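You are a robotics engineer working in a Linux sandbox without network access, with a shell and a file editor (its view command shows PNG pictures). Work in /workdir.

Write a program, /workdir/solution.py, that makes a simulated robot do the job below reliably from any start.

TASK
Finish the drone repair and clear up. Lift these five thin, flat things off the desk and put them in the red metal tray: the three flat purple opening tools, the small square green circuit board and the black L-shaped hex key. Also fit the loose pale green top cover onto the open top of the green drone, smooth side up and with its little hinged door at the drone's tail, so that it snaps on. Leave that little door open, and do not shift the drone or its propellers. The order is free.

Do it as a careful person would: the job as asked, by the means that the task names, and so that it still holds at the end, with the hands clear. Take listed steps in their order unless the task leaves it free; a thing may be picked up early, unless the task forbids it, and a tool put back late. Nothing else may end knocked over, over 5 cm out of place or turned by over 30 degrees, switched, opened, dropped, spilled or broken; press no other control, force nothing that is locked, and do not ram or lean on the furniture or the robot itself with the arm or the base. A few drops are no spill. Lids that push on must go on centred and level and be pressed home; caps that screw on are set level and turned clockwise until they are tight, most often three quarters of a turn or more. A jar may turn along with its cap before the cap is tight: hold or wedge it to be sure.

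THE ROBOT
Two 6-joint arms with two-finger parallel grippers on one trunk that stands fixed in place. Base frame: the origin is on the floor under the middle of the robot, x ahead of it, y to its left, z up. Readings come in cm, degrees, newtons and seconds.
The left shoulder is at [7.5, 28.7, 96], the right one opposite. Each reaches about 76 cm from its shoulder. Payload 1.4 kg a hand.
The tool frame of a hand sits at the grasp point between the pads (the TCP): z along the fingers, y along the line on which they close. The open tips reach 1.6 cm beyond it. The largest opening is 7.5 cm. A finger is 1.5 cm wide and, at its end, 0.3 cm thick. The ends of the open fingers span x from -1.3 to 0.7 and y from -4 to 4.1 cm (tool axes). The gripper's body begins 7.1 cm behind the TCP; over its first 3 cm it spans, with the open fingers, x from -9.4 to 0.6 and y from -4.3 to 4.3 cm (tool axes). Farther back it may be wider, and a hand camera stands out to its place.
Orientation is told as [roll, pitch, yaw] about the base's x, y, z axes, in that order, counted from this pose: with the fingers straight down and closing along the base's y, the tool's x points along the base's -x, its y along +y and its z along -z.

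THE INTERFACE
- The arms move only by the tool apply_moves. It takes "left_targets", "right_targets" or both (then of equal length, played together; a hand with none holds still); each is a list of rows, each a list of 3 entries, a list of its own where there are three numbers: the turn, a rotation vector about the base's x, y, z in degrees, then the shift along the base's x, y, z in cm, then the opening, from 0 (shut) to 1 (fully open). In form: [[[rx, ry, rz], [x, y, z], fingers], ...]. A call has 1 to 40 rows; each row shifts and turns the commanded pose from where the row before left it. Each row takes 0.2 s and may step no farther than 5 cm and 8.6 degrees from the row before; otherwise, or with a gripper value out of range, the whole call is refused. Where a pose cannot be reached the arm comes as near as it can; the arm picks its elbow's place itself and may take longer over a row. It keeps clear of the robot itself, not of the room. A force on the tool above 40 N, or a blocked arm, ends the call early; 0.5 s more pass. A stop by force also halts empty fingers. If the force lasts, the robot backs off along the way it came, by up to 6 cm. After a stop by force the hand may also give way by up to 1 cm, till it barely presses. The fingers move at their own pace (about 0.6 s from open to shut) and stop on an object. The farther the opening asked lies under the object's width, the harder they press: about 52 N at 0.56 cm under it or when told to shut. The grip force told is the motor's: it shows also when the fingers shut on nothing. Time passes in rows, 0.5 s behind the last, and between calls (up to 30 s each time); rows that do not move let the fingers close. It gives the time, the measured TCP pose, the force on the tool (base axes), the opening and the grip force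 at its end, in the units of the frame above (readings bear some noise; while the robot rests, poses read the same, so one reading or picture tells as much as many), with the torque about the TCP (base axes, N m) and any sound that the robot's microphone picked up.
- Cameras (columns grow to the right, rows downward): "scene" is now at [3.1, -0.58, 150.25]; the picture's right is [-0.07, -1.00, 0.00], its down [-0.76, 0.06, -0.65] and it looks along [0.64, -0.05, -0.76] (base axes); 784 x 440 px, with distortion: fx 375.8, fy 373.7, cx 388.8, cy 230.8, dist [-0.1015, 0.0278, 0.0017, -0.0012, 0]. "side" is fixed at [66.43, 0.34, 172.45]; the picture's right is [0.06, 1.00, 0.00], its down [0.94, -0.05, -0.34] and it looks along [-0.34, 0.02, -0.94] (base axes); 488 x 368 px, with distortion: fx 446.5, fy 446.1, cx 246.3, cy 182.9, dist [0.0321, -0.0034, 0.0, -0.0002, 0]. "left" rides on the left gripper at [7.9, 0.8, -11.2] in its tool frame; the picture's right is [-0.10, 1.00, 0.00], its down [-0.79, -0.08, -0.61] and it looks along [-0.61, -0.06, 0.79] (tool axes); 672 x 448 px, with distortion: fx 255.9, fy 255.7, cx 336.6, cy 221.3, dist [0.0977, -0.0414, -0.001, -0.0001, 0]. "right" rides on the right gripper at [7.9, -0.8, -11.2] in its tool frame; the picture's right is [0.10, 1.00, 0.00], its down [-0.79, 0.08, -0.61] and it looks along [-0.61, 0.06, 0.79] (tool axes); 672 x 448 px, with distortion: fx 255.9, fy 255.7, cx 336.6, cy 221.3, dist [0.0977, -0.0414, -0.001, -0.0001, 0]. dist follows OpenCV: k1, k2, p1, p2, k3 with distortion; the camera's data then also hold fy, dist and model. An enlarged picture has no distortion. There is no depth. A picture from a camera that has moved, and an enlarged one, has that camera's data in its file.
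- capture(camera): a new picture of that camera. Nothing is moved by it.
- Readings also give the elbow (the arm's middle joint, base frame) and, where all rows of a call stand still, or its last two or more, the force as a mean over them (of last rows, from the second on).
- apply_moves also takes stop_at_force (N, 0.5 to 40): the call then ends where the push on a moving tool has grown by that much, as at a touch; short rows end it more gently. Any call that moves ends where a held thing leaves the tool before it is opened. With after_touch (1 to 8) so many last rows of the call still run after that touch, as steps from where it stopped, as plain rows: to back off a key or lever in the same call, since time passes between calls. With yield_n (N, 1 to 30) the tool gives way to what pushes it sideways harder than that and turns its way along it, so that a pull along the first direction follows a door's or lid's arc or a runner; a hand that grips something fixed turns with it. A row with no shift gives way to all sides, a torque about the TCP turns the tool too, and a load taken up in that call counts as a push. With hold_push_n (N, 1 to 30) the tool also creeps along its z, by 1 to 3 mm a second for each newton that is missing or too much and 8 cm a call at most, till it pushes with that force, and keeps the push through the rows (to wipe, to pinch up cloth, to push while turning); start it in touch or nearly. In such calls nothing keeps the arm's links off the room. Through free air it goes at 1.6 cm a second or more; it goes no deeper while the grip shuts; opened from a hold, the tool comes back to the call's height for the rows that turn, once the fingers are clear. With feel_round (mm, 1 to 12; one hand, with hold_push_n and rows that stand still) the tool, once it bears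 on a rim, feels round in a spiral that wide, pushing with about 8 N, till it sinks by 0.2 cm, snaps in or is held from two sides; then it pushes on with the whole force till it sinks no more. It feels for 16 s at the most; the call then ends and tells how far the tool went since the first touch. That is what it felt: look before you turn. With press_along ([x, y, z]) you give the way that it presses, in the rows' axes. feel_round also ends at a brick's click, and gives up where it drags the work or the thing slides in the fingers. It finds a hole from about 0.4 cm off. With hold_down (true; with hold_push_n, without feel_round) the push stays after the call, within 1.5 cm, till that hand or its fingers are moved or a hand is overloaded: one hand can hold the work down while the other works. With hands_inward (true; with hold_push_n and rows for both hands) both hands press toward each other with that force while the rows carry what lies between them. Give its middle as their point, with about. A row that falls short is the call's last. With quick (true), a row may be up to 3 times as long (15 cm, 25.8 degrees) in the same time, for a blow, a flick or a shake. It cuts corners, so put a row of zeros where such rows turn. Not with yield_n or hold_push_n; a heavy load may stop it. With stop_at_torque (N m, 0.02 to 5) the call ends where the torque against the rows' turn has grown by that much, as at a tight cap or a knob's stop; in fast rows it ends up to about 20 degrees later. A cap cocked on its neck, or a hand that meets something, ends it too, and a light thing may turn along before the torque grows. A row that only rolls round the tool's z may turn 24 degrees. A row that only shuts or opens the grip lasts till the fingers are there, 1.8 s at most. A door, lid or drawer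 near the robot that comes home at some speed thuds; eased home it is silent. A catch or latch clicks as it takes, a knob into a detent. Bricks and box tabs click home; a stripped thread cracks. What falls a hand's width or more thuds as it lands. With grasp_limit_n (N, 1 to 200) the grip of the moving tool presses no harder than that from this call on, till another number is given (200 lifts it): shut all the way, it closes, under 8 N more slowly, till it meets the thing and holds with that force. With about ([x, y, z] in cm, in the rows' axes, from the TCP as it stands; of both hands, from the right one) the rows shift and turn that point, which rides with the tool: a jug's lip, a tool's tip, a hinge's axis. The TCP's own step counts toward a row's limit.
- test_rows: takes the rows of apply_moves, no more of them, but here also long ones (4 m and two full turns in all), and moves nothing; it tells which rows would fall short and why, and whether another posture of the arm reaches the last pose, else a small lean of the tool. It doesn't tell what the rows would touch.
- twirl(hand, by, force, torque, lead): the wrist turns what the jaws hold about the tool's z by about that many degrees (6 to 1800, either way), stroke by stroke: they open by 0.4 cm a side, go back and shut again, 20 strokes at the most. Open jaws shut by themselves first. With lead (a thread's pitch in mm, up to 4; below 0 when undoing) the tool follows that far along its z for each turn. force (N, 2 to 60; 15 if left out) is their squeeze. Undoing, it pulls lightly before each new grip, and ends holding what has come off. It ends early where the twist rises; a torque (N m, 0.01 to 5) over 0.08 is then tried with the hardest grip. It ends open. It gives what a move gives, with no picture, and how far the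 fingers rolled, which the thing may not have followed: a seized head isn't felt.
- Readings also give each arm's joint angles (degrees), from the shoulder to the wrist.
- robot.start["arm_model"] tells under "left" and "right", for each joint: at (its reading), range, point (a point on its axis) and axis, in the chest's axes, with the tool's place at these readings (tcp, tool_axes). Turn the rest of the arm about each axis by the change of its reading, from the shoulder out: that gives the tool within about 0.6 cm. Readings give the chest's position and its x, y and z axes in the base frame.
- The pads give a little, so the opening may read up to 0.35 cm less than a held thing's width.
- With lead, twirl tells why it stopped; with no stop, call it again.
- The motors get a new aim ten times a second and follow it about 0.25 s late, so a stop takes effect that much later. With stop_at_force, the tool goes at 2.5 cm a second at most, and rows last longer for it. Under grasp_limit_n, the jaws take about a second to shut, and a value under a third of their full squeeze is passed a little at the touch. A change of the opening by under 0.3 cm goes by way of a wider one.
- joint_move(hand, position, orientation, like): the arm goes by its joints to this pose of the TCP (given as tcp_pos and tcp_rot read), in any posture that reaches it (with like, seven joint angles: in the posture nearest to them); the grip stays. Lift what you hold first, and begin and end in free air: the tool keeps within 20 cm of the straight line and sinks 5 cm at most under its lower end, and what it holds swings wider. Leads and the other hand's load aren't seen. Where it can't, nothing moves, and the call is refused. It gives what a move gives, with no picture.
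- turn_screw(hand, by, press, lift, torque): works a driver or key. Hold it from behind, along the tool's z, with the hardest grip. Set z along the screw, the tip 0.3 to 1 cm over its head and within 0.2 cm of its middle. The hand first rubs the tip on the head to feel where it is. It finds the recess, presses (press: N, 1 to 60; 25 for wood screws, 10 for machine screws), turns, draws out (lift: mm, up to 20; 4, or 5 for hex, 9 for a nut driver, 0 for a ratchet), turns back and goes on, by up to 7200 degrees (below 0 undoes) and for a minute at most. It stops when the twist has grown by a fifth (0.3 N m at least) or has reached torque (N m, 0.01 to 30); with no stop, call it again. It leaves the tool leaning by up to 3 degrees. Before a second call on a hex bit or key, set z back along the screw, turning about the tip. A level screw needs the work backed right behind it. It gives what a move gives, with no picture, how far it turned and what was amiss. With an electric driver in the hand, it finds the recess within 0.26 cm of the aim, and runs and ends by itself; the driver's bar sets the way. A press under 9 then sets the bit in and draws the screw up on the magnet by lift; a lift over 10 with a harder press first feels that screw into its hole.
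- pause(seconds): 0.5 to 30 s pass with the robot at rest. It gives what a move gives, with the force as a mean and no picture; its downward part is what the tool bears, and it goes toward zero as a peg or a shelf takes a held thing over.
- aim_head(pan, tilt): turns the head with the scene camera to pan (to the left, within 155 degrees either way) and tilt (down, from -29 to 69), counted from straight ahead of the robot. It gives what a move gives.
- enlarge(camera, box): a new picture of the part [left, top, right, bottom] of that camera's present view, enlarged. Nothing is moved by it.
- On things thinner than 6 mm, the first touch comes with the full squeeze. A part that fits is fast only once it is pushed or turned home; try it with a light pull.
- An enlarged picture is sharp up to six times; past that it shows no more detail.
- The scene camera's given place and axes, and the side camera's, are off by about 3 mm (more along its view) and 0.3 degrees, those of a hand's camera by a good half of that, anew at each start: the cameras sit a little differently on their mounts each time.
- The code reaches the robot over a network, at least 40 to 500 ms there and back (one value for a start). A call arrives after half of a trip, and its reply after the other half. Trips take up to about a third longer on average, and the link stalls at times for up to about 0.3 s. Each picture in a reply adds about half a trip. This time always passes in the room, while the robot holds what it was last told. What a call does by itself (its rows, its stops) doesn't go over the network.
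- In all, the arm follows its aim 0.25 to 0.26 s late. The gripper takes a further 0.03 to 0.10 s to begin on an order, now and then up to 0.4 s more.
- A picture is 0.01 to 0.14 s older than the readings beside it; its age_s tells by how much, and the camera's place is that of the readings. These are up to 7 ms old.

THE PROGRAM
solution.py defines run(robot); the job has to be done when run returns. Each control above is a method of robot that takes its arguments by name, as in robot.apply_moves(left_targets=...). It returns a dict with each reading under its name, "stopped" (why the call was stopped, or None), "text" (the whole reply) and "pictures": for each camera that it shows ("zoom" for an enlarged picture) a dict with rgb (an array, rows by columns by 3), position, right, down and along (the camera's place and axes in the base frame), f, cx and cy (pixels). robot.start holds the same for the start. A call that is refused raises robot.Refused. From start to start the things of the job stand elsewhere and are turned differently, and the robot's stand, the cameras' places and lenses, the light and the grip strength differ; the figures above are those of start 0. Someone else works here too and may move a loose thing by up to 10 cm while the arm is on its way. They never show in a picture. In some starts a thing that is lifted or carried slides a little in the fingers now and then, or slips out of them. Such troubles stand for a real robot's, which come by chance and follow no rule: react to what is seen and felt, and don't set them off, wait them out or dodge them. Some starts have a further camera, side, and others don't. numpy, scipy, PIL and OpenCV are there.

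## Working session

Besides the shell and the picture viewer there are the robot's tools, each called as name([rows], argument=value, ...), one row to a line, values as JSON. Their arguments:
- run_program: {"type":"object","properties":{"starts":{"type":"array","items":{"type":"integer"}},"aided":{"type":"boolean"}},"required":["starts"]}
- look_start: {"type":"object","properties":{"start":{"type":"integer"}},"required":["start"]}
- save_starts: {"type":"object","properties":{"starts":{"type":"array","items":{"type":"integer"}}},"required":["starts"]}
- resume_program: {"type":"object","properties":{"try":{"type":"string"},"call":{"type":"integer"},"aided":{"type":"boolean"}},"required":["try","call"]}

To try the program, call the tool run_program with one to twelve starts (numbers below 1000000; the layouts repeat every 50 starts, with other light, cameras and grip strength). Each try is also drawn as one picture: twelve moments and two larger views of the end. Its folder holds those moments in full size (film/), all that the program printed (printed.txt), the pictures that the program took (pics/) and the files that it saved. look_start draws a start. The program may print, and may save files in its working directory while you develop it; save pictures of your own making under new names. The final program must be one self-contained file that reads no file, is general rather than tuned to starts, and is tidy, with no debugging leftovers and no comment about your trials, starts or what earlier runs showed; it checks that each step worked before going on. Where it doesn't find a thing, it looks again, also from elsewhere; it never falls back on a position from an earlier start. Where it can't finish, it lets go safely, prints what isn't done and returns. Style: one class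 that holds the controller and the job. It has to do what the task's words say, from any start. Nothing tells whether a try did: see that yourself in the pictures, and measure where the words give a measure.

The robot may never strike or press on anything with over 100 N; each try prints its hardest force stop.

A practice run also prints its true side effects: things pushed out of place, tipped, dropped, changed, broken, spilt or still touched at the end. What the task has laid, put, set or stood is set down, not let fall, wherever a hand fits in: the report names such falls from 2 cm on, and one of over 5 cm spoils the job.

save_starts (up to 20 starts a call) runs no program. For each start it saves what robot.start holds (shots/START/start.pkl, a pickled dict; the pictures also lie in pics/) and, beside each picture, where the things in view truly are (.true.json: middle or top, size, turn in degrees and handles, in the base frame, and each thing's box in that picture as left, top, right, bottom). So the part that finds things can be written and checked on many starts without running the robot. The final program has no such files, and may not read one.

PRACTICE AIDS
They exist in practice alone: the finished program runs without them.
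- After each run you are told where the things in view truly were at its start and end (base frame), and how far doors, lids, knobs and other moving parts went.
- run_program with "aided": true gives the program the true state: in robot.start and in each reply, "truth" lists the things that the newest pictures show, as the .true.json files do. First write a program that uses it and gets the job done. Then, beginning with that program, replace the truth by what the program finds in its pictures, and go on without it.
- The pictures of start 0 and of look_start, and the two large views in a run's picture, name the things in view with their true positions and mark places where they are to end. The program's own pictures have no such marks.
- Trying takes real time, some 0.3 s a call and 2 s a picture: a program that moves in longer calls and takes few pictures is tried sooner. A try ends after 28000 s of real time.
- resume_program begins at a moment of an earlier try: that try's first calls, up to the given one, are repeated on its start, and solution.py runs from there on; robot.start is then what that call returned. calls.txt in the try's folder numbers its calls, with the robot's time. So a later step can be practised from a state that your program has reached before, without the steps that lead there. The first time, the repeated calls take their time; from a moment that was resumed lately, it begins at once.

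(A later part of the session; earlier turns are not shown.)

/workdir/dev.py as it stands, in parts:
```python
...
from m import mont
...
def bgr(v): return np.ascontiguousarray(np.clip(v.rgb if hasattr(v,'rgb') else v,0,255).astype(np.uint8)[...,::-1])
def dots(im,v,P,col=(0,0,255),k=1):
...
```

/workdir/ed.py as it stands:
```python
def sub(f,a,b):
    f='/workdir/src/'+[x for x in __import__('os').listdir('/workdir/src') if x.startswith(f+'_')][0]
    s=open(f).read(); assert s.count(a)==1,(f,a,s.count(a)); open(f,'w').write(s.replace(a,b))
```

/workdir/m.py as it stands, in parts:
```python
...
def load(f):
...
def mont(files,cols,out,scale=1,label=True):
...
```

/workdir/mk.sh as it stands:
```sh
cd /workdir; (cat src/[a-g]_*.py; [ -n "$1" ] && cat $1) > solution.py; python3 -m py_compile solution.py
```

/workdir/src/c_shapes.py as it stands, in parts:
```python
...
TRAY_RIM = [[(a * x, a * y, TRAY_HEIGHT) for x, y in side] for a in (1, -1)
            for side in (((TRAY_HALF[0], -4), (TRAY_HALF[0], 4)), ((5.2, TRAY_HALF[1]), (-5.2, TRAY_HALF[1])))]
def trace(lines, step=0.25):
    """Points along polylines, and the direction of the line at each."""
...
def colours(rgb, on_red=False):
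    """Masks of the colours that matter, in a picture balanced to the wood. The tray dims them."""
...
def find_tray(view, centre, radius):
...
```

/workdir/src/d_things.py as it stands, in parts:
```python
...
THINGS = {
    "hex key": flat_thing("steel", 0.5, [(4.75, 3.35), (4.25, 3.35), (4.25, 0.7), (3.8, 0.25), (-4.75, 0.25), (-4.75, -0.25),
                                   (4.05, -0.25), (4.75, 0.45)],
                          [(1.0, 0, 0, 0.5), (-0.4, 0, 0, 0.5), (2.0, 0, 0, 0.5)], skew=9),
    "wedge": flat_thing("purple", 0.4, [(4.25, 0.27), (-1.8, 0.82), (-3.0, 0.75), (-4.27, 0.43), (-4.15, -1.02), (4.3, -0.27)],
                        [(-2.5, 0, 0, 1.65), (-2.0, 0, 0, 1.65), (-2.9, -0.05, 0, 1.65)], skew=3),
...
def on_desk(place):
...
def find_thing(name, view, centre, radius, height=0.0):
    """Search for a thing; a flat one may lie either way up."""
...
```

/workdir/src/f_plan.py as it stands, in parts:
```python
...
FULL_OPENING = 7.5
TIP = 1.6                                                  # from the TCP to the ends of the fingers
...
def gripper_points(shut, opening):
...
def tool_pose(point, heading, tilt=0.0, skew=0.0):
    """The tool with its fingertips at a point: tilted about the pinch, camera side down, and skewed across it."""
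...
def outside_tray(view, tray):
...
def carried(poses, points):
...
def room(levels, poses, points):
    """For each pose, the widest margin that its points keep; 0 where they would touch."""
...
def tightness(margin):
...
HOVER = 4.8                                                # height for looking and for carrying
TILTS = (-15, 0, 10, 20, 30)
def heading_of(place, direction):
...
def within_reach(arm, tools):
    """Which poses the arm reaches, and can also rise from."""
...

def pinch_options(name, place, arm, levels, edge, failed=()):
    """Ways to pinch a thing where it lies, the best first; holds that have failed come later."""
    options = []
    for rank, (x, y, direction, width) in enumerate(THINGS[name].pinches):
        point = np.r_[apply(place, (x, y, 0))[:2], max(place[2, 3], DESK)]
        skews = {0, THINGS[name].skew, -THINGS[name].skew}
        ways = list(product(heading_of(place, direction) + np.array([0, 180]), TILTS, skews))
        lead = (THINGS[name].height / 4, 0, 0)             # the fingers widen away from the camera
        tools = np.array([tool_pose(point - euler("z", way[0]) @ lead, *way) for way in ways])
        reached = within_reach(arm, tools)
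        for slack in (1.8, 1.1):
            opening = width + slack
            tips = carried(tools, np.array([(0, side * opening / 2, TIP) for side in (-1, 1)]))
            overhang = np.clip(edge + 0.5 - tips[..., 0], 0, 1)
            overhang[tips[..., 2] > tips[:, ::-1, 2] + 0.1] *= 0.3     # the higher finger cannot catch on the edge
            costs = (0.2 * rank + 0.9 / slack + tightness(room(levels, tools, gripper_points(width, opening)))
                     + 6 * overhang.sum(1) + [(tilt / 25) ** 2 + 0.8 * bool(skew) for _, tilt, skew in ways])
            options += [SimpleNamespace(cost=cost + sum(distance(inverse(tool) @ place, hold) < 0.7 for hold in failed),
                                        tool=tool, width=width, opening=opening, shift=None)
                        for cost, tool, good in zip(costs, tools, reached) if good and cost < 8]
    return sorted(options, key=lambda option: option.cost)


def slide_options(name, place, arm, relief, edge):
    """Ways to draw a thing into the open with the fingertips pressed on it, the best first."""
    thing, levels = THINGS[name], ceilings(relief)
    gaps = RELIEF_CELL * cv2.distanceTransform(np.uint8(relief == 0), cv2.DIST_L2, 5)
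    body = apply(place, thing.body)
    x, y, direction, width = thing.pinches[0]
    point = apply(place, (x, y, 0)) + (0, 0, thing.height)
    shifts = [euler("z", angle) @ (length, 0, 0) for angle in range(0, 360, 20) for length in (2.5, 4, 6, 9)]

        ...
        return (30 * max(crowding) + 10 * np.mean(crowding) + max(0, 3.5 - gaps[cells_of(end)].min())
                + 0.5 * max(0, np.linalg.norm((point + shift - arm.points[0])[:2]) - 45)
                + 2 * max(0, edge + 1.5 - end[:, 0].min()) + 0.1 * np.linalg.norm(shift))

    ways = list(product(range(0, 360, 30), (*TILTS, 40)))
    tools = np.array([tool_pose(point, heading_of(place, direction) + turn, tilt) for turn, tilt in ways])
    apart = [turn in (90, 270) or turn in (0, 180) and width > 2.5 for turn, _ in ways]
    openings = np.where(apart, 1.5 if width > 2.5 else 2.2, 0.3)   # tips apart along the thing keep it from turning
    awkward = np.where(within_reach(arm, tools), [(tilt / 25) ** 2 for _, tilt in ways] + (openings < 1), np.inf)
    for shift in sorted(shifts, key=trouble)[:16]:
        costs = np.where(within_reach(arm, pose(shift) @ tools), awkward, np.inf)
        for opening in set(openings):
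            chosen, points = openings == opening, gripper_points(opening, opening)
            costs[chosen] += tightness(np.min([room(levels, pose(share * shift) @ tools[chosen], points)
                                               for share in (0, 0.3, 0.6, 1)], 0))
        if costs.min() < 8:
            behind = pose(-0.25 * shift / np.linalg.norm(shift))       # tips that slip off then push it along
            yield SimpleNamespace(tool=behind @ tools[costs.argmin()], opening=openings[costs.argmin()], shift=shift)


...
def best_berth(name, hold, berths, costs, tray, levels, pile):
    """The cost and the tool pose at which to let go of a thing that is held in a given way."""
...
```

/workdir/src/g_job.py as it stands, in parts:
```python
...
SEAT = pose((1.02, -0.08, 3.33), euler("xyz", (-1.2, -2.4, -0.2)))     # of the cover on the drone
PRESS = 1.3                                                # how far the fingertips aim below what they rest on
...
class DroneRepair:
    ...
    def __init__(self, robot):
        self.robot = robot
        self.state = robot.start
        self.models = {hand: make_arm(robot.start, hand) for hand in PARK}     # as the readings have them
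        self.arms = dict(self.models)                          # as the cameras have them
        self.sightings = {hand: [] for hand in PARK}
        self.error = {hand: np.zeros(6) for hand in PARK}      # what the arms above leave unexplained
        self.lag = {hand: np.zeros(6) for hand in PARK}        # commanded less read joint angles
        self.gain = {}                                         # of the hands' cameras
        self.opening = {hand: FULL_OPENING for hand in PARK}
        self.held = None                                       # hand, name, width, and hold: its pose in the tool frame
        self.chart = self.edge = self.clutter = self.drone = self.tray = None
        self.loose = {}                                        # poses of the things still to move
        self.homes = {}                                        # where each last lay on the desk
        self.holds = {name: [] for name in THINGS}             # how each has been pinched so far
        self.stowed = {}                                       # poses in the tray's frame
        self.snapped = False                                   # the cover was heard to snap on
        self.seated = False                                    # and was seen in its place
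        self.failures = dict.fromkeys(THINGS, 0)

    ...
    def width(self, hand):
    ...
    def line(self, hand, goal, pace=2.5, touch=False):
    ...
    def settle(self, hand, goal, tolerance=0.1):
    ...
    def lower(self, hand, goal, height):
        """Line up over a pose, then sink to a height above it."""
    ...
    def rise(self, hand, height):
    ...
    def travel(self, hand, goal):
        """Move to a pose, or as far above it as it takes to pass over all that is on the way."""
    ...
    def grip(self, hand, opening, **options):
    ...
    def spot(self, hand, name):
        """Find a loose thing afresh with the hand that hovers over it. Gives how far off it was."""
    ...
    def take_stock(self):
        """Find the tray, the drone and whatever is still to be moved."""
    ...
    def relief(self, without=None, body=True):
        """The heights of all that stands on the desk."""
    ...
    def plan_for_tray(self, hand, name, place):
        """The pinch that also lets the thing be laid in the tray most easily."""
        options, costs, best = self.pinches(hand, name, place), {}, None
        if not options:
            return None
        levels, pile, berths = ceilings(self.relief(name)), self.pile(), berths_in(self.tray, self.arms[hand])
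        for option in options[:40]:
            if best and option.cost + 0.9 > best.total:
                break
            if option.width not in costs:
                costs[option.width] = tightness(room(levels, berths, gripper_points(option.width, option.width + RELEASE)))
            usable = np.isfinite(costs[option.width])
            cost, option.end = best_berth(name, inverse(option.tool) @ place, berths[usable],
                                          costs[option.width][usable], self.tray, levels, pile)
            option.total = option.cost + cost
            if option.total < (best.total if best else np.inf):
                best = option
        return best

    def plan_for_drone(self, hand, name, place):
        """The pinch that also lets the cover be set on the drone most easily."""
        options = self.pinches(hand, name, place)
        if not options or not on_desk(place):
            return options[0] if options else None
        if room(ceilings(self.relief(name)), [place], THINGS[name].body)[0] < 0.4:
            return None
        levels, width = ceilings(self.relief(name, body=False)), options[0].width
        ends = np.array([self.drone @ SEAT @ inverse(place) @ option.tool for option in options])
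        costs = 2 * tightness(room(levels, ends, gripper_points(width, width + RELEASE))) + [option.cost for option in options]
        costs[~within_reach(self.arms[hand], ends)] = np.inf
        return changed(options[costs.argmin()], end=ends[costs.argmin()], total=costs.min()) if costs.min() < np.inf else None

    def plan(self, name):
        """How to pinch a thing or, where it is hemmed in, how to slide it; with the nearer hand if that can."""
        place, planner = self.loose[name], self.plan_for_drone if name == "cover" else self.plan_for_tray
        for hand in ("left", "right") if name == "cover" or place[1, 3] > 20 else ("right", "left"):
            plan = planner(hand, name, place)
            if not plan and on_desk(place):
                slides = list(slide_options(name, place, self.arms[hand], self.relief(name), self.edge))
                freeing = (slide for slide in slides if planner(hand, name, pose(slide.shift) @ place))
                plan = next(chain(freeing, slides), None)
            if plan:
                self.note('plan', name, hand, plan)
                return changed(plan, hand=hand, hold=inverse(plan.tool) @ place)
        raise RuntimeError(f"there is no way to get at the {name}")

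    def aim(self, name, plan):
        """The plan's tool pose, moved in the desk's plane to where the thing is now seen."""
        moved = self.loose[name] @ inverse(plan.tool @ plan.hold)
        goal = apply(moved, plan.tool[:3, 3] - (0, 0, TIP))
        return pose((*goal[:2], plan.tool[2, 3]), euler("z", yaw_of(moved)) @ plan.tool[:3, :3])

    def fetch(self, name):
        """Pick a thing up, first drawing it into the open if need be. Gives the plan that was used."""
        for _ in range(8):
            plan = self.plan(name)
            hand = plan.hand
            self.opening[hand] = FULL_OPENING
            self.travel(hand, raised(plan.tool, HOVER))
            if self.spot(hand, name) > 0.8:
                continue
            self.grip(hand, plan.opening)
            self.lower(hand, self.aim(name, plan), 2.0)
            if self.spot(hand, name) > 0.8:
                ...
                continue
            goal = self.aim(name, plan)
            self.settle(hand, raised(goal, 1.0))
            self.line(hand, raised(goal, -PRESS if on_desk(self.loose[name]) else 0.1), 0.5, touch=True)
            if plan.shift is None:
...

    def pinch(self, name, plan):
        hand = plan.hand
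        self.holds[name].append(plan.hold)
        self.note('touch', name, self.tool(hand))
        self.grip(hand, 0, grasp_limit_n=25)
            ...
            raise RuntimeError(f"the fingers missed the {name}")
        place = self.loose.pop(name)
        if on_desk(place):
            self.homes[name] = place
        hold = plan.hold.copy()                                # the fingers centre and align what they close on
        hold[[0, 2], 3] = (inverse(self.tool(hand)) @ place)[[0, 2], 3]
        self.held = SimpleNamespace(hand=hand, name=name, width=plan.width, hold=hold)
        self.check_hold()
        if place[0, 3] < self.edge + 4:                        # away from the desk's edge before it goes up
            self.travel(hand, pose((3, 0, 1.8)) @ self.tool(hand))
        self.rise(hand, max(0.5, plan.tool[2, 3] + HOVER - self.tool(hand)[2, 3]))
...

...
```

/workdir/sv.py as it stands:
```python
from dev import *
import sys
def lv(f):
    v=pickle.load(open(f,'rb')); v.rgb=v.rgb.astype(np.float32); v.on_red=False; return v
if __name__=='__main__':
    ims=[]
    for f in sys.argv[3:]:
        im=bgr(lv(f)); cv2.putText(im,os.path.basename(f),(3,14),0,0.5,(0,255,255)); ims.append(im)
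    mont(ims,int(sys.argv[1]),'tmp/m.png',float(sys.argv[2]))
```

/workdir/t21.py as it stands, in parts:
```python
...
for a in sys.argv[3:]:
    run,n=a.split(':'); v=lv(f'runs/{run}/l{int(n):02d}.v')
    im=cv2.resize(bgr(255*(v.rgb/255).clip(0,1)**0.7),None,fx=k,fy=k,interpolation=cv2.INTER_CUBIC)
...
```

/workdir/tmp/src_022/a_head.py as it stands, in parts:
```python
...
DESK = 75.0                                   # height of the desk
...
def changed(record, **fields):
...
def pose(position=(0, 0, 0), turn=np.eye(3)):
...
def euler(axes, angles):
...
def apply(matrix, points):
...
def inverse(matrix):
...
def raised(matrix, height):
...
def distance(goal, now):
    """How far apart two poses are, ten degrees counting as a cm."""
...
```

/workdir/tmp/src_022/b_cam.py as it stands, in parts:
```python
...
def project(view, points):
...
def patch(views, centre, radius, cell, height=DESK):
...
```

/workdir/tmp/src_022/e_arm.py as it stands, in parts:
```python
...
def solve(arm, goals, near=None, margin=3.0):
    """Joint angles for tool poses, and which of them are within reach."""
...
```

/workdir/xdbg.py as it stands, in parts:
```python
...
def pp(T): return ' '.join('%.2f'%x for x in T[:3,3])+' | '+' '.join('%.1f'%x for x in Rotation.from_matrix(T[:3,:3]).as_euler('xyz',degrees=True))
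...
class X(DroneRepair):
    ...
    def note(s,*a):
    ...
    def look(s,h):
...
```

```bash
cd /workdir; grep "pry tool\|drag" runs/023_start12/log.txt | cut -c1-175 | head -44;  head -2 runs/023_start16/log.txt
```

```text
   8 L00 stock pry tool 0.97 [56.89 -14.18 75.00 | 0.0 0.0 86.1]
 260 L24 drag [-0.69 -3.94  0.  ] [-0.36 -4.03 -0.  ] 45.80 -6.04 74.83 h-66 t-0 s0 -> 45.49 -9.99 74.80 h-66 t-2 s3 lag [-0.76  1.    1.54  1.46  2.84 -0.48]
 318 L32 plan pry tool right SLIDE 57.56 -14.21 75.55 h-4 t20 s0 by [-9.  0.  0.]
 327 L33 spot pry tool 0.97 [56.90 -14.19 75.00 | 0.0 0.0 86.0]
 338 L34 spot pry tool 0.97 [56.87 -14.19 75.00 | 0.0 0.0 86.2]
 352 L34 drag [-9.  0.  0.] [-8.92 -0.06 -0.  ] 57.91 -14.19 75.20 h-4 t21 s0 -> 49.13 -14.24 74.95 h-5 t26 s1 lag [ 0.48  0.53  1.66  4.79 -1.53  0.58]
 356 L35 spot pry tool 0.97 [56.79 -14.27 75.00 | 0.0 0.0 87.1]
 356 L35 plan pry tool right SLIDE 57.46 -14.29 75.55 h-3 t20 s0 by [-9.  0.  0.]
 364 L36 spot pry tool 0.97 [56.86 -14.18 75.00 | 0.0 0.0 87.4]
 374 L37 spot pry tool 0.97 [56.85 -14.17 75.00 | 0.0 0.0 87.3]
 387 L37 drag [-9.  0.  0.] [-8.89  0.08 -0.  ] 57.77 -14.03 75.24 h-2 t21 s0 -> 49.01 -13.92 74.98 h-3 t26 s2 lag [ 0.64  0.49  1.95  4.35 -1.38  0.49]
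 391 L38 spot pry tool 1.01 [56.61 -14.19 75.00 | 0.0 0.0 88.2]
 391 L38 plan pry tool right SLIDE 57.28 -14.20 75.55 h-2 t20 s0 by [-9.  0.  0.]
 399 L39 spot pry tool 0.97 [56.68 -14.09 75.00 | 0.0 0.0 88.0]
 410 L40 spot pry tool 0.97 [56.68 -14.09 75.00 | 0.0 0.0 88.1]
 424 L40 drag [-9.  0.  0.] [-8.86 -0.03 -0.  ] 57.66 -14.03 75.24 h-2 t21 s0 -> 48.93 -14.06 74.96 h-3 t26 s1 lag [ 0.42  0.63  1.74  3.97 -1.71  0.36]
 428 L41 spot pry tool 0.98 [56.63 -14.16 75.00 | 0.0 0.0 88.7]
 428 L41 plan pry tool right SLIDE 57.30 -14.17 75.55 h-1 t20 s-0 by [-9.  0.  0.]
 436 L42 spot pry tool 0.97 [56.69 -14.05 75.00 | 0.0 0.0 88.8]
 447 L43 spot pry tool 0.97 [56.67 -14.04 75.00 | 0.0 0.0 88.5]
 461 L43 drag [-9.  0.  0.] [-8.89  0.03 -0.  ] 57.47 -14.03 75.09 h-2 t20 s0 -> 48.73 -13.98 74.92 h-3 t26 s2 lag [ 0.48  0.23  2.13  4.68 -1.46  0.38]
 465 L44 spot pry tool 0.99 [56.62 -14.03 75.00 | 0.0 0.0 89.0]
 465 L44 plan pry tool right SLIDE 57.29 -14.04 75.55 h-1 t20 s0 by [-9.  0.  0.]
 474 L45 spot pry tool 0.97 [56.72 -13.94 75.00 | 0.0 0.0 90.0]
 482 L46 spot pry tool 0.97 [56.69 -13.94 75.00 | 0.0 0.0 89.0]
 496 L46 drag [-9.  0.  0.] [-8.89  0.06 -0.  ] 57.51 -13.77 75.19 h-1 t20 s0 -> 48.78 -13.69 74.98 h-2 t26 s1 lag [ 0.47  0.61  1.51  5.14 -1.61  0.39]
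 499 L47 spot pry tool 0.99 [56.73 -14.00 75.00 | 0.0 0.0 88.8]
 499 L47 plan pry tool right SLIDE 57.40 -14.01 75.55 h-1 t20 s0 by [-9.  0.  0.]
 508 L48 spot pry tool 0.97 [56.81 -13.82 75.00 | 0.0 0.0 88.9]
 519 L49 spot pry tool 0.97 [56.79 -13.83 75.00 | 0.0 0.0 88.8]
 532 L49 drag [-9.  0.  0.] [-8.94 -0.01 -0.  ] 57.57 -13.91 75.08 h-1 t20 s0 -> 48.78 -13.91 74.91 h-2 t26 s1 lag [ 0.53  0.54  1.67  4.43 -1.62  0.23]
 536 L50 spot pry tool 0.99 [56.65 -13.93 75.00 | 0.0 0.0 90.0]
 536 L50 plan pry tool right SLIDE 57.32 -13.93 75.55 h-0 t20 s0 by [-9.  0.  0.]
 545 L51 spot pry tool 0.98 [56.75 -13.83 75.00 | 0.0 0.0 90.0]
 557 L52 spot pry tool 0.97 [56.75 -13.83 75.00 | 0.0 0.0 90.0]
 569 L52 drag [-9.  0.  0.] [-8.94  0.   -0.  ] 57.40 -13.82 74.97 h-0 t20 s0 -> 48.60 -13.80 74.92 h-1 t26 s1 lag [ 0.49  0.52  1.8   4.18 -1.41  0.27]
 573 L53 spot pry tool 0.97 [57.01 -13.86 75.00 | 0.0 0.0 90.0]
 573 L53 plan pry tool right SLIDE 57.68 -13.86 75.55 h-0 t20 s-0 by [-9.  0.  0.]
 581 L54 spot pry tool 0.97 [57.01 -13.68 75.00 | 0.0 0.0 90.0]
 589 L55 spot pry tool 0.98 [57.01 -13.68 75.00 | 0.0 0.0 90.0]
 604 L55 drag [-9.  0.  0.] [-8.99  0.11 -0.  ] 57.69 -13.56 75.10 h0 t20 s-0 -> 48.85 -13.44 74.98 h-1 t26 s1 lag [ 0.25  0.41  2.05  4.36 -1.76  0.11]
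 607 L56 spot pry tool 0.98 [57.12 -13.68 75.00 | 0.0 0.0 90.0]
 607 L56 SETBACK the pry tool could not be brought within the fingers
 617 L56 stock pry tool 0.97 [57.20 -13.60 75.00 | 0.0 0.0 90.0]
   8 L00 stock tray 0.47 [39.13 -2.83 75.01 | 0.0 0.0 -179.9]
   8 L00 SETBACK the tray is not in sight
```

```bash
cd /workdir && grep -h -A1 " drag " runs/023_start{12,17,18,19,21}/log.txt | grep -v "pry tool\|^--" | cut -c1-100 | grep -v "\[-9" | head -20; grep -h "SLIDE" runs/023_start{12,17,18,19,21}/log.txt | grep -v pry| cut -c1-100; grep "L2[34] spot" runs/023_start12/log.txt; awk '$2>=300 && $2<=330' runs/023_start12/calls.txt | head -5
```

```text
 260 L24 drag [-0.69 -3.94  0.  ] [-0.36 -4.03 -0.  ] 45.80 -6.04 74.83 h-66 t-0 s0 -> 45.49 -9.99 7
 263 L25 spot wedge 0.97 [43.21 -9.54 75.00 | 0.0 0.0 171.1]
 667 L60 drag [2.   3.46 0.  ] [2.21 3.46 0.  ] 46.99 36.35 76.16 h-88 t-0 s0 -> 49.20 39.81 76.23 h
 671 L61 spot cover 0.93 [48.56 38.10 74.87 | -0.1 -0.3 -88.1]
 771 L70 drag [-8.46 -3.08  0.  ] [-8.5  -3.23 -0.  ] 58.56 -13.46 75.44 h-1 t32 s1 -> 50.14 -16.67 
 807 L73 drag [-8.46 -3.08  0.  ] [-8.4  -3.29 -0.  ] 58.74 -13.25 75.30 h-0 t31 s0 -> 50.42 -16.52 
 840 L76 drag [-8.46 -3.08  0.  ] [-8.29 -3.15 -0.  ] 59.00 -13.19 75.12 h-1 t31 s1 -> 50.80 -16.31 
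 877 L79 drag [-8.46 -3.08  0.  ] [-8.32 -3.23 -0.  ] 59.48 -13.11 75.07 h-1 t30 s0 -> 51.26 -16.33 
 915 L82 drag [-8.46 -3.08  0.  ] [-8.44 -3.31 -0.  ] 60.35 -12.72 75.39 h-2 t31 s0 -> 52.01 -16.02 
 975 L85 drag [-8.46 -3.08  0.  ] [-8.39 -3.2  -0.  ] 60.69 -12.66 75.24 h-2 t31 s0 -> 52.41 -15.83 
1033 L88 drag [-8.46 -3.08  0.  ] [-8.48 -3.29 -0.  ] 60.67 -12.65 75.26 h-4 t31 s0 -> 52.28 -15.93 
1067 L91 drag [-8.46 -3.08  0.  ] [-8.45 -3.3  -0.  ] 61.19 -12.48 75.32 h-6 t32 s1 -> 52.82 -15.77 
1128 L94 drag [-8.46 -3.08  0.  ] [-8.44 -3.33 -0.  ] 60.99 -12.49 75.28 h-7 t31 s0 -> 52.65 -15.81 
1164 L97 drag [-8.46 -3.08  0.  ] [-8.43 -3.29 -0.  ] 61.07 -12.25 75.32 h-8 t31 s1 -> 52.73 -15.52 
1198 L100 drag [-8.46 -3.08  0.  ] [-8.38 -3.3  -0.  ] 61.30 -12.15 75.42 h-8 t31 s1 -> 53.00 -15.44
1238 L103 drag [-8.46 -3.08  0.  ] [-8.44 -3.35 -0.  ] 61.28 -12.14 75.37 h-8 t31 s1 -> 52.93 -15.47
1275 L106 drag [-8.46 -3.08  0.  ] [-8.36 -3.37 -0.  ] 60.95 -12.15 75.15 h-9 t31 s0 -> 52.71 -15.49
1338 L109 drag [-8.46 -3.08  0.  ] [-8.47 -3.27 -0.  ] 61.32 -12.06 75.36 h-10 t31 s1 -> 52.95 -15.3
1376 L112 drag [-8.46 -3.08  0.  ] [-8.36 -3.31 -0.  ] 61.20 -12.09 75.16 h-10 t31 s0 -> 52.95 -15.3
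 395 L40 drag [3.  5.2 0. ] [3.2  5.11 0.  ] 47.77 26.28 76.51 h-88 t-0 s0 -> 50.98 31.38 76.55 h-88
 226 L22 plan wedge right SLIDE 45.81 -5.88 75.40 h-64 t-0 s0 by [-0.69 -3.94  0.  ]
 638 L58 plan cover left SLIDE 46.93 36.27 76.30 h-87 t-0 s0 by [2.   3.46 0.  ]
 368 L38 plan cover left SLIDE 47.65 26.24 76.29 h-88 t-0 s0 by [3.  5.2 0. ]
 331 L41 plan cover left SLIDE 47.42 31.64 76.29 h-87 t-0 s0 by [-3.06  2.57  0.  ]
 235 L23 spot wedge 0.89 [43.32 -5.95 75.00 | 0.0 0.0 174.7]
 247 L24 spot wedge 0.79 [43.29 -5.97 75.00 | 0.0 0.0 173.7]
135 300.6 s apply_moves
136 300.9 s capture
137 304.8 s apply_moves
138 306.7 s apply_moves
139 307.1 s capture
```

```bash
cd /workdir && cat > x11.py <<'E'


def run(robot):
    robot.start.setdefault('arm_model',pickle.load(open('/workdir/shots/12/start.pkl','rb'))['arm_model'])
    s=X(robot); s.take_stock(); name='pry tool'; hand='right'; home=s.loose[name]
    for off,tilt in ((-30,30),(-45,20),(-45,30),(-60,20),(-30,20)):
        place=s.loose[name]; h=heading_of(place,0)%180
        tool=tool_pose(place[:3,3]-euler('z',h+off)@(0.1,0,0),h+off,tilt)
        print('try',off,tilt,pp(place),'reach',within_reach(s.arms[hand],tool[None]),solve(s.arms[hand],tool)[0][0][2])
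        if not solve(s.arms[hand],tool)[1][0]: continue
        plan=SimpleNamespace(tool=tool,hold=inverse(tool)@place,hand=hand)
        s.opening[hand]=FULL_OPENING; s.travel(hand,raised(tool,HOVER)); s.spot(hand,name)
        s.grip(hand,4.5); s.lower(hand,s.aim(name,plan),2); s.spot(hand,name)
        goal=s.aim(name,plan); s.settle(hand,raised(goal,1)); s.line(hand,raised(goal,-PRESS),0.5,touch=True)
        s.grip(hand,0,grasp_limit_n=25); w=s.width(hand); s.look(hand)
        try:
            s.rise(hand,3); v=s.look(hand); print('  width',w,s.width(hand),'L',s.n)
            s.lower(hand,goal,0.2)
        except RuntimeError as e: print(e)
        s.grip(hand,2.5); s.rise(hand,HOVER); s.grip(hand,FULL_OPENING)
        P,q=find_thing(name,outside_tray(s.look(hand),s.tray),place[:3,3],10); print('  now',pp(P),q)
        # straighten it again with a square pinch and a turn
        s.loose[name]=P
        h2=heading_of(P,0)%180; tool=tool_pose(P[:3,3],h2,20)
        if q>0.6 and solve(s.arms[hand],tool)[1][0] and w>0.3:
            plan=SimpleNamespace(tool=tool,hold=inverse(tool)@P,hand=hand)
            s.travel(hand,raised(tool,HOVER)); s.grip(hand,2.5); s.lower(hand,tool,2); s.spot(hand,name)
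            goal=s.aim(name,plan); s.settle(hand,raised(goal,1)); s.line(hand,raised(goal,-PRESS),0.5,touch=True)
            s.grip(hand,0,grasp_limit_n=25); s.rise(hand,1.5)
            back=tool_pose(np.array([54.5,-16,75]),86,20); s.line(hand,raised(back,1.5)); s.lower(hand,back,0.2)
            s.grip(hand,2.5); s.rise(hand,HOVER); s.grip(hand,FULL_OPENING)
            s.loose[name],q=find_thing(name,outside_tray(s.look(hand),s.tray),back[:3,3],10)
E
cat xdbg.py x11.py > tmp/x.py; sh mk.sh tmp/x.py; awk '$2>=308 && $2<=330' runs/023_start12/calls.txt | head -3; grep -n "def run" x9.py x10.py | head; sed -n 1,12p x10.py
```

```text
140 310.5 s apply_moves
141 311.8 s apply_moves
142 313.2 s apply_moves
x9.py:1:def run(robot):
x10.py:1:def run(robot):
def run(robot):
    s=X(robot); s.take_stock(); h='right'; name='wedge'
    def trial(x,tilt,force,skew=0,flip=0,depth=0.9):
        w=1.35-0.16*x
        def G():
            P=s.loose[name]; hd=wrap(heading_of(P,0)-20,180)+20+flip
            return tool_pose(np.r_[apply(P,(x,0,0))[:2],DESK],hd,tilt,skew)
        if room(ceilings(s.relief(name)),[G()],gripper_points(w,w+1.6))[0]<0.25 or not within_reach(s.arms[h],G()[None])[0]: return 'skip'
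        s.opening[h]=5; s.travel(h,raised(G(),2.5)); s.spot(h,name)
        s.grip(h,w+1.6); s.lower(h,G(),1.0); g=G()
        s.line(h,raised(g,-depth),0.5,touch=True); ok='held'; w1=0
        try:
```

resume_program(try="023_start12", call=142)

```text
start 12: the program crashed; ended at 542 s after 118 calls; force stops 0; side effects: none; picture: runs/024_start12/film.png
truly, at the start (base frame, cm): hex key middle [42.1, -15.6, 75.2], turned -9.0 degrees; red battery tray top [47.2, 2.9, 75.2], turned -159.0 degrees; wide opening wedge middle [43.7, -6.0, 75.2], turned 90.0 degrees; pry tool middle [57.4, -14.1, 75.2], turned 171.0 degrees; steel case opener middle [53.9, -18.1, 75.2], turned 13.0 degrees; spare motor board middle [53.9, -32.4, 75.1], turned 160.0 degrees; camera drone middle [40.1, 19.2, 77.0], turned -97.0 degrees; rear right first propeller blade middle [33.7, 10.6, 78.0], turned to 0.0 degrees (shut 0.0, open 360.0); rear right second propeller blade middle [30.5, 7.7, 78.0], turned to -0.0 degrees (shut 0.0, open 360.0); rear right motor middle [31.0, 11.0, 77.4], turned to 0.0 degrees (shut 0.0, open 360.0); rear right drone arm middle [32.5, 12.9, 76.5], turned to 0.0 degrees (shut 0.0, open 100.0); front right motor middle [43.7, 10.2, 79.5], turned to 0.0 degrees (shut 0.0, open 360.0); front right second propeller blade middle [43.9, 7.1, 80.1], turned to -0.0 degrees (shut 0.0, open 360.0); front right drone arm middle [43.3, 11.6, 78.1], turned to 0.0 degrees (shut 0.0, open 100.0); front right first propeller blade middle [46.2, 10.5, 80.1], turned to -0.0 degrees (shut 0.0, open 360.0); chipped propeller blade middle [30.9, 26.4, 78.1], turned to -0.0 degrees (shut 0.0, open 360.0)
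truly, at the end (base frame, cm): hex key middle [45.2, 3.3, 75.4], turned 65.0 degrees; red battery tray top [47.2, 2.5, 75.2], turned -160.0 degrees; wide opening wedge middle [44.7, -8.9, 75.2], turned 77.0 degrees; pry tool middle [54.9, -15.8, 75.2], turned -4.0 degrees; steel case opener middle [49.2, 3.8, 75.3], turned 168.0 degrees; spare motor board middle [48.9, 3.4, 75.7], turned -87.0 degrees; camera drone middle [40.1, 19.2, 77.0], turned -97.0 degrees; microfibre cloth middle [68.5, -15.7, 75.3]; right key middle [63.0, -2.4, 77.0], slid to -0.0 (shut 0.0, open 0.3); down key middle [63.0, -0.5, 77.0], slid to -0.0 (shut 0.0, open 0.3); tweezers leg middle [69.5, -5.7, 75.4], turned to -0.0 degrees (shut 0.0, open 4.0); up key middle [64.9, -0.5, 77.0], slid to -0.0 (shut 0.0, open 0.3); tweezers middle [68.5, -6.1, 75.4], turned 90.0 degrees; left key middle [63.0, 1.4, 77.0], slid to -0.0 (shut 0.0, open 0.3); red battery tray middle [47.2, 2.5, 76.7], turned -160.0 degrees; end key middle [68.7, -0.5, 77.0], slid to -0.0 (shut 0.0, open 0.3)
truly, parts that move: rear right first propeller blade turns from 0 (shut) to 360 (open) degrees: 0 at the start, 0 to 0 on the way, 0 at the end; rear right second propeller blade turns from 0 (shut) to 360 (open) degrees: -0 at the start, -0 to -0 on the way, -0 at the end; rear right motor turns from 0 (shut) to 360 (open) degrees: 0 at the start, 0 to 0 on the way, 0 at the end; rear right drone arm turns from 0 (shut) to 100 (open) degrees: 0 at the start, 0 to 0 on the way, 0 at the end; front right motor turns from 0 (shut) to 360 (open) degrees: 0 at the start, 0 to 0 on the way, 0 at the end; front right second propeller blade turns from 0 (shut) to 360 (open) degrees: -0 at the start, -0 to -0 on the way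, -0 at the end; front right drone arm turns from 0 (shut) to 100 (open) degrees: 0 at the start, 0 to 0 on the way, 0 at the end; front right first propeller blade turns from 0 (shut) to 360 (open) degrees: -0 at the start, -0 to -0 on the way, -0 at the end
try -30 30 56.89 -14.19 75.00 | 0.0 0.0 86.2 reach [ True] 73.52665888316882
  width 0.02 0.02 L 5
  now 58.52 -14.68 75.00 | 0.0 0.0 64.9 0.9680820090062838
try -45 20 58.52 -14.68 75.00 | 0.0 0.0 64.9 reach [False] 51.481961380913745
  width 0.79 0.8 L 10
  now 58.13 -14.78 75.00 | 0.0 0.0 19.8 0.9462582367076916
try -45 30 54.30 -16.46 75.00 | 0.0 0.0 84.9 reach [ True] 88.77481901545765
  width 0.81 0.81 L 17
  now 53.93 -16.41 75.00 | 0.0 0.0 42.0 0.9564707514079042
Traceback (most recent call last):
  File "solution.py", line 1496, in run
    back=tool_pose(np.array([54.5,-16,75]),86,20); s.line(hand,raised(back,1.5)); s.lower(hand,back,0.2)
                                                   ~~~~~~^^^^^^^^^^^^^^^^^^^^^^^
  File "solution.py", line 933, in line
    self.follow(hand, self.route_to(hand, goal, pace), touch)
    ~~~~~~~~~~~^^^^^^^^^^^^^^^^^^^^^^^^^^^^^^^^^^^^^^^^^^^^^^
  File "solution.py", line 923, in follow
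    self.send(hand, forward(self.models[hand], np.array(commands))[0])
    ~~~~~~~~~^^^^^^^^^^^^^^^^^^^^^^^^^^^^^^^^^^^^^^^^^^^^^^^^^^^^^^^^^
  File "solution.py", line 1459, in send
    try: super().send(h,*a,**k)
         ~~~~~~~~~~~~^^^^^^^^^^
  File "solution.py", line 912, in send
    raise RuntimeError(f"the {hand} arm {self.state['stopped']}")
RuntimeError: the right arm stopped in row 9 (right hand): the held thing left the tool; the commanded pose is now the measured one
```

```bash
cd /workdir; cat > t25.py <<'E'
# close-ups of a loose thing: t25.py name cols k run:n ...
from sv import *
import sys
ims=[];k=float(sys.argv[3]); name=sys.argv[1]
for a in sys.argv[4:]:
    run,n=a.split(':'); v=lv(f'runs/{run}/l{int(n):02d}.v')
    P=v.loose[name] if name in v.loose else v.tool@v.held['hold']
    im=cv2.resize(bgr(255*(v.rgb/255).clip(0,1)**0.7),None,fx=k,fy=k,interpolation=cv2.INTER_CUBIC)
    c=project(v,P[:3,3])*k; x=int(np.clip(c[0]-250,0,im.shape[1]-500)); y=int(np.clip(c[1]-110,0,im.shape[0]-220))
    im=im[y:y+220,x:x+500].copy(); cv2.putText(im,a,(3,14),0,0.5,(0,255,255)); ims.append(im)
mont(ims,int(sys.argv[2]),'tmp/m.png',1)
E
python3 t25.py "pry tool" 3 3 022_start4:30 022_start4:31 023_start12:34 023_start12:33 023_start12:88 023_start12:112
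```

```text
(no output)
```

View /workdir/tmp/m.png

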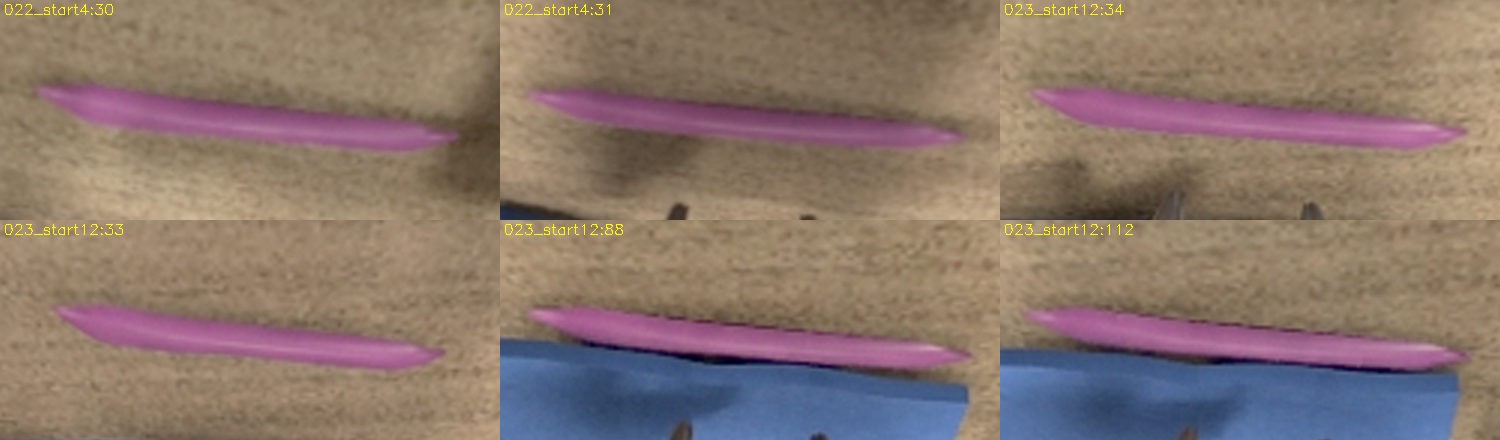

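```bash
cd /workdir && python3 - <<'E'
from ed import sub
s=open('src/f_plan.py').read()
a=s.index('def pinch_options'); b=s.index('def slide_options')
s=s[:a]+'''def repeats(hold, tried):
    return sum(distance(hold, earlier) < 0.7 for earlier in tried)


def pinch_options(name, place, arm, levels, edge, tried):
    """Ways to pinch a thing where it lies, the best first; holds that were tried before come later."""
    thing, options = THINGS[name], []
    pinches = [(0.2 * rank, pinch, 0) for rank, pinch in enumerate(thing.pinches)]
    if thing.pinches[0][3] < 1:                            # the closing fingers can swing a rod into line
        pinches += [(2.0, thing.pinches[0], swing) for swing in (45, -45)]
    for effort, (x, y, direction, width), swing in pinches:
        point = np.r_[apply(place, (x, y, 0))[:2], max(place[2, 3], DESK)]
        swung = pose(point, euler("z", swing)) @ pose(-point) @ place
        if swing and not room(levels, [swung], thing.body)[0]:
            continue
        skews = {0} if swing else {0, thing.skew, -thing.skew}
        ways = list(product(heading_of(swung, direction) + np.array([0, 180]), TILTS, skews))
        lead = (thing.height / 4, 0, 0)                    # the fingers widen away from the camera
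        tools = np.array([tool_pose(point - euler("z", way[0]) @ lead, *way) for way in ways])
        reached = within_reach(arm, tools)
        for slack in (1.8, 1.1):
            opening = width + slack + 2.2 * bool(swing)
            tips = carried(tools, np.array([(0, side * opening / 2, TIP) for side in (-1, 1)]))
            overhang = np.clip(edge + 0.5 - tips[..., 0], 0, 1)
            overhang[tips[..., 2] > tips[:, ::-1, 2] + 0.1] *= 0.3     # the higher finger cannot catch on the edge
            costs = (effort + 0.9 / slack + tightness(room(levels, tools, gripper_points(width, opening)))
                     + 6 * overhang.sum(1) + [(tilt / 25) ** 2 + 0.8 * bool(skew) for _, tilt, skew in ways])
            options += [SimpleNamespace(cost=cost + repeats(inverse(tool) @ swung, tried), tool=tool,
                                        hold=inverse(tool) @ swung, width=width, opening=opening, shift=None)
                        for cost, tool, good in zip(costs, tools, reached) if good and cost < 8]
    return sorted(options, key=lambda option: option.cost)


'''+s[b:]
open('src/f_plan.py','w').write(s)
sub('f',"def slide_options(name, place, arm, relief, edge):","def slide_options(name, place, arm, relief, edge, tried):")
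sub('f','''    awkward = np.where(within_reach(arm, tools), [(tilt / 25) ** 2 for _, tilt in ways] + (openings < 1), np.inf)
''','''    awkward = [(tilt / 25) ** 2 + 2 * repeats(inverse(tool) @ place, tried) for tool, (_, tilt) in zip(tools, ways)]
    awkward = np.where(within_reach(arm, tools), awkward + (openings < 1), np.inf)
''')
sub('f','''            behind = pose(-0.25 * shift / np.linalg.norm(shift))       # tips that slip off then push it along
            yield SimpleNamespace(tool=behind @ tools[costs.argmin()], opening=openings[costs.argmin()], shift=shift)
''','''            tool = tools[costs.argmin()]
            yield SimpleNamespace(tool=tool, hold=inverse(tool) @ place, opening=openings[costs.argmin()], shift=shift)
''')
sub('g',"self.relief(name), self.edge))","self.relief(name), self.edge, self.holds[name]))")
sub('g',"best_berth(name, inverse(option.tool) @ place, berths[usable],","best_berth(name, option.hold, berths[usable],")
sub('g',"self.drone @ SEAT @ inverse(place) @ option.tool for option","self.drone @ SEAT @ inverse(option.hold) for option")
sub('g',"changed(plan, hand=hand, hold=inverse(plan.tool) @ place)","changed(plan, hand=hand, place=place)")
sub('g',"moved = self.loose[name] @ inverse(plan.tool @ plan.hold)","moved = self.loose[name] @ inverse(plan.place)")
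sub('g','''            goal = self.aim(name, plan)
            self.settle''','''            goal = self.aim(name, plan)
            self.holds[name].append(plan.hold)
            self.settle''')
sub('g','''        self.holds[name].append(plan.hold)
        self.note('touch\'''','''        self.note('touch\'''')
sub('g','''        place = self.loose.pop(name)
        if on_desk(place):
            self.homes[name] = place
        hold = plan.hold.copy()                                # the fingers centre and align what they close on
        hold[[0, 2], 3] = (inverse(self.tool(hand)) @ place)[[0, 2], 3]
''','''        hold = plan.hold.copy()                                # the fingers centre and align what they close on
        hold[[0, 2], 3] = (inverse(self.tool(hand)) @ self.aim(name, plan) @ hold)[[0, 2], 3]
        place = self.loose.pop(name)
        if on_desk(place):
            self.homes[name] = place
''')
sub('g',"# how each has been pinched so far","# how the hands have taken hold of each so far")
E
sh mk.sh xdbg.py; cp runs/023_start16/chart00.v tmp/chart16.v; for i in 12 17 18 19 21; do cp runs/023_start$i/chart00.v tmp/chart$i.v; done; for i in 13 14 15; do cp runs/022_start$i/chart00.v tmp/chart$i.v; done
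python3 - <<'E'
from sv import *
c=lv('tmp/chart16.v'); T,q=find_tray(c,(47,0),32); print(q)
p=patch([c],(42,0),14,0.05,DESK+3); im=bgr(p); dots(im,p,apply(T,trace(TRAY_RIM)[0]),(255,255,0))
m=colours(p.rgb)['red']; mont([im,np.uint8(m[...,None].repeat(3,2)*255)],2,'tmp/m.png',0.8)
E
```

```text
0.4797297297297297
```

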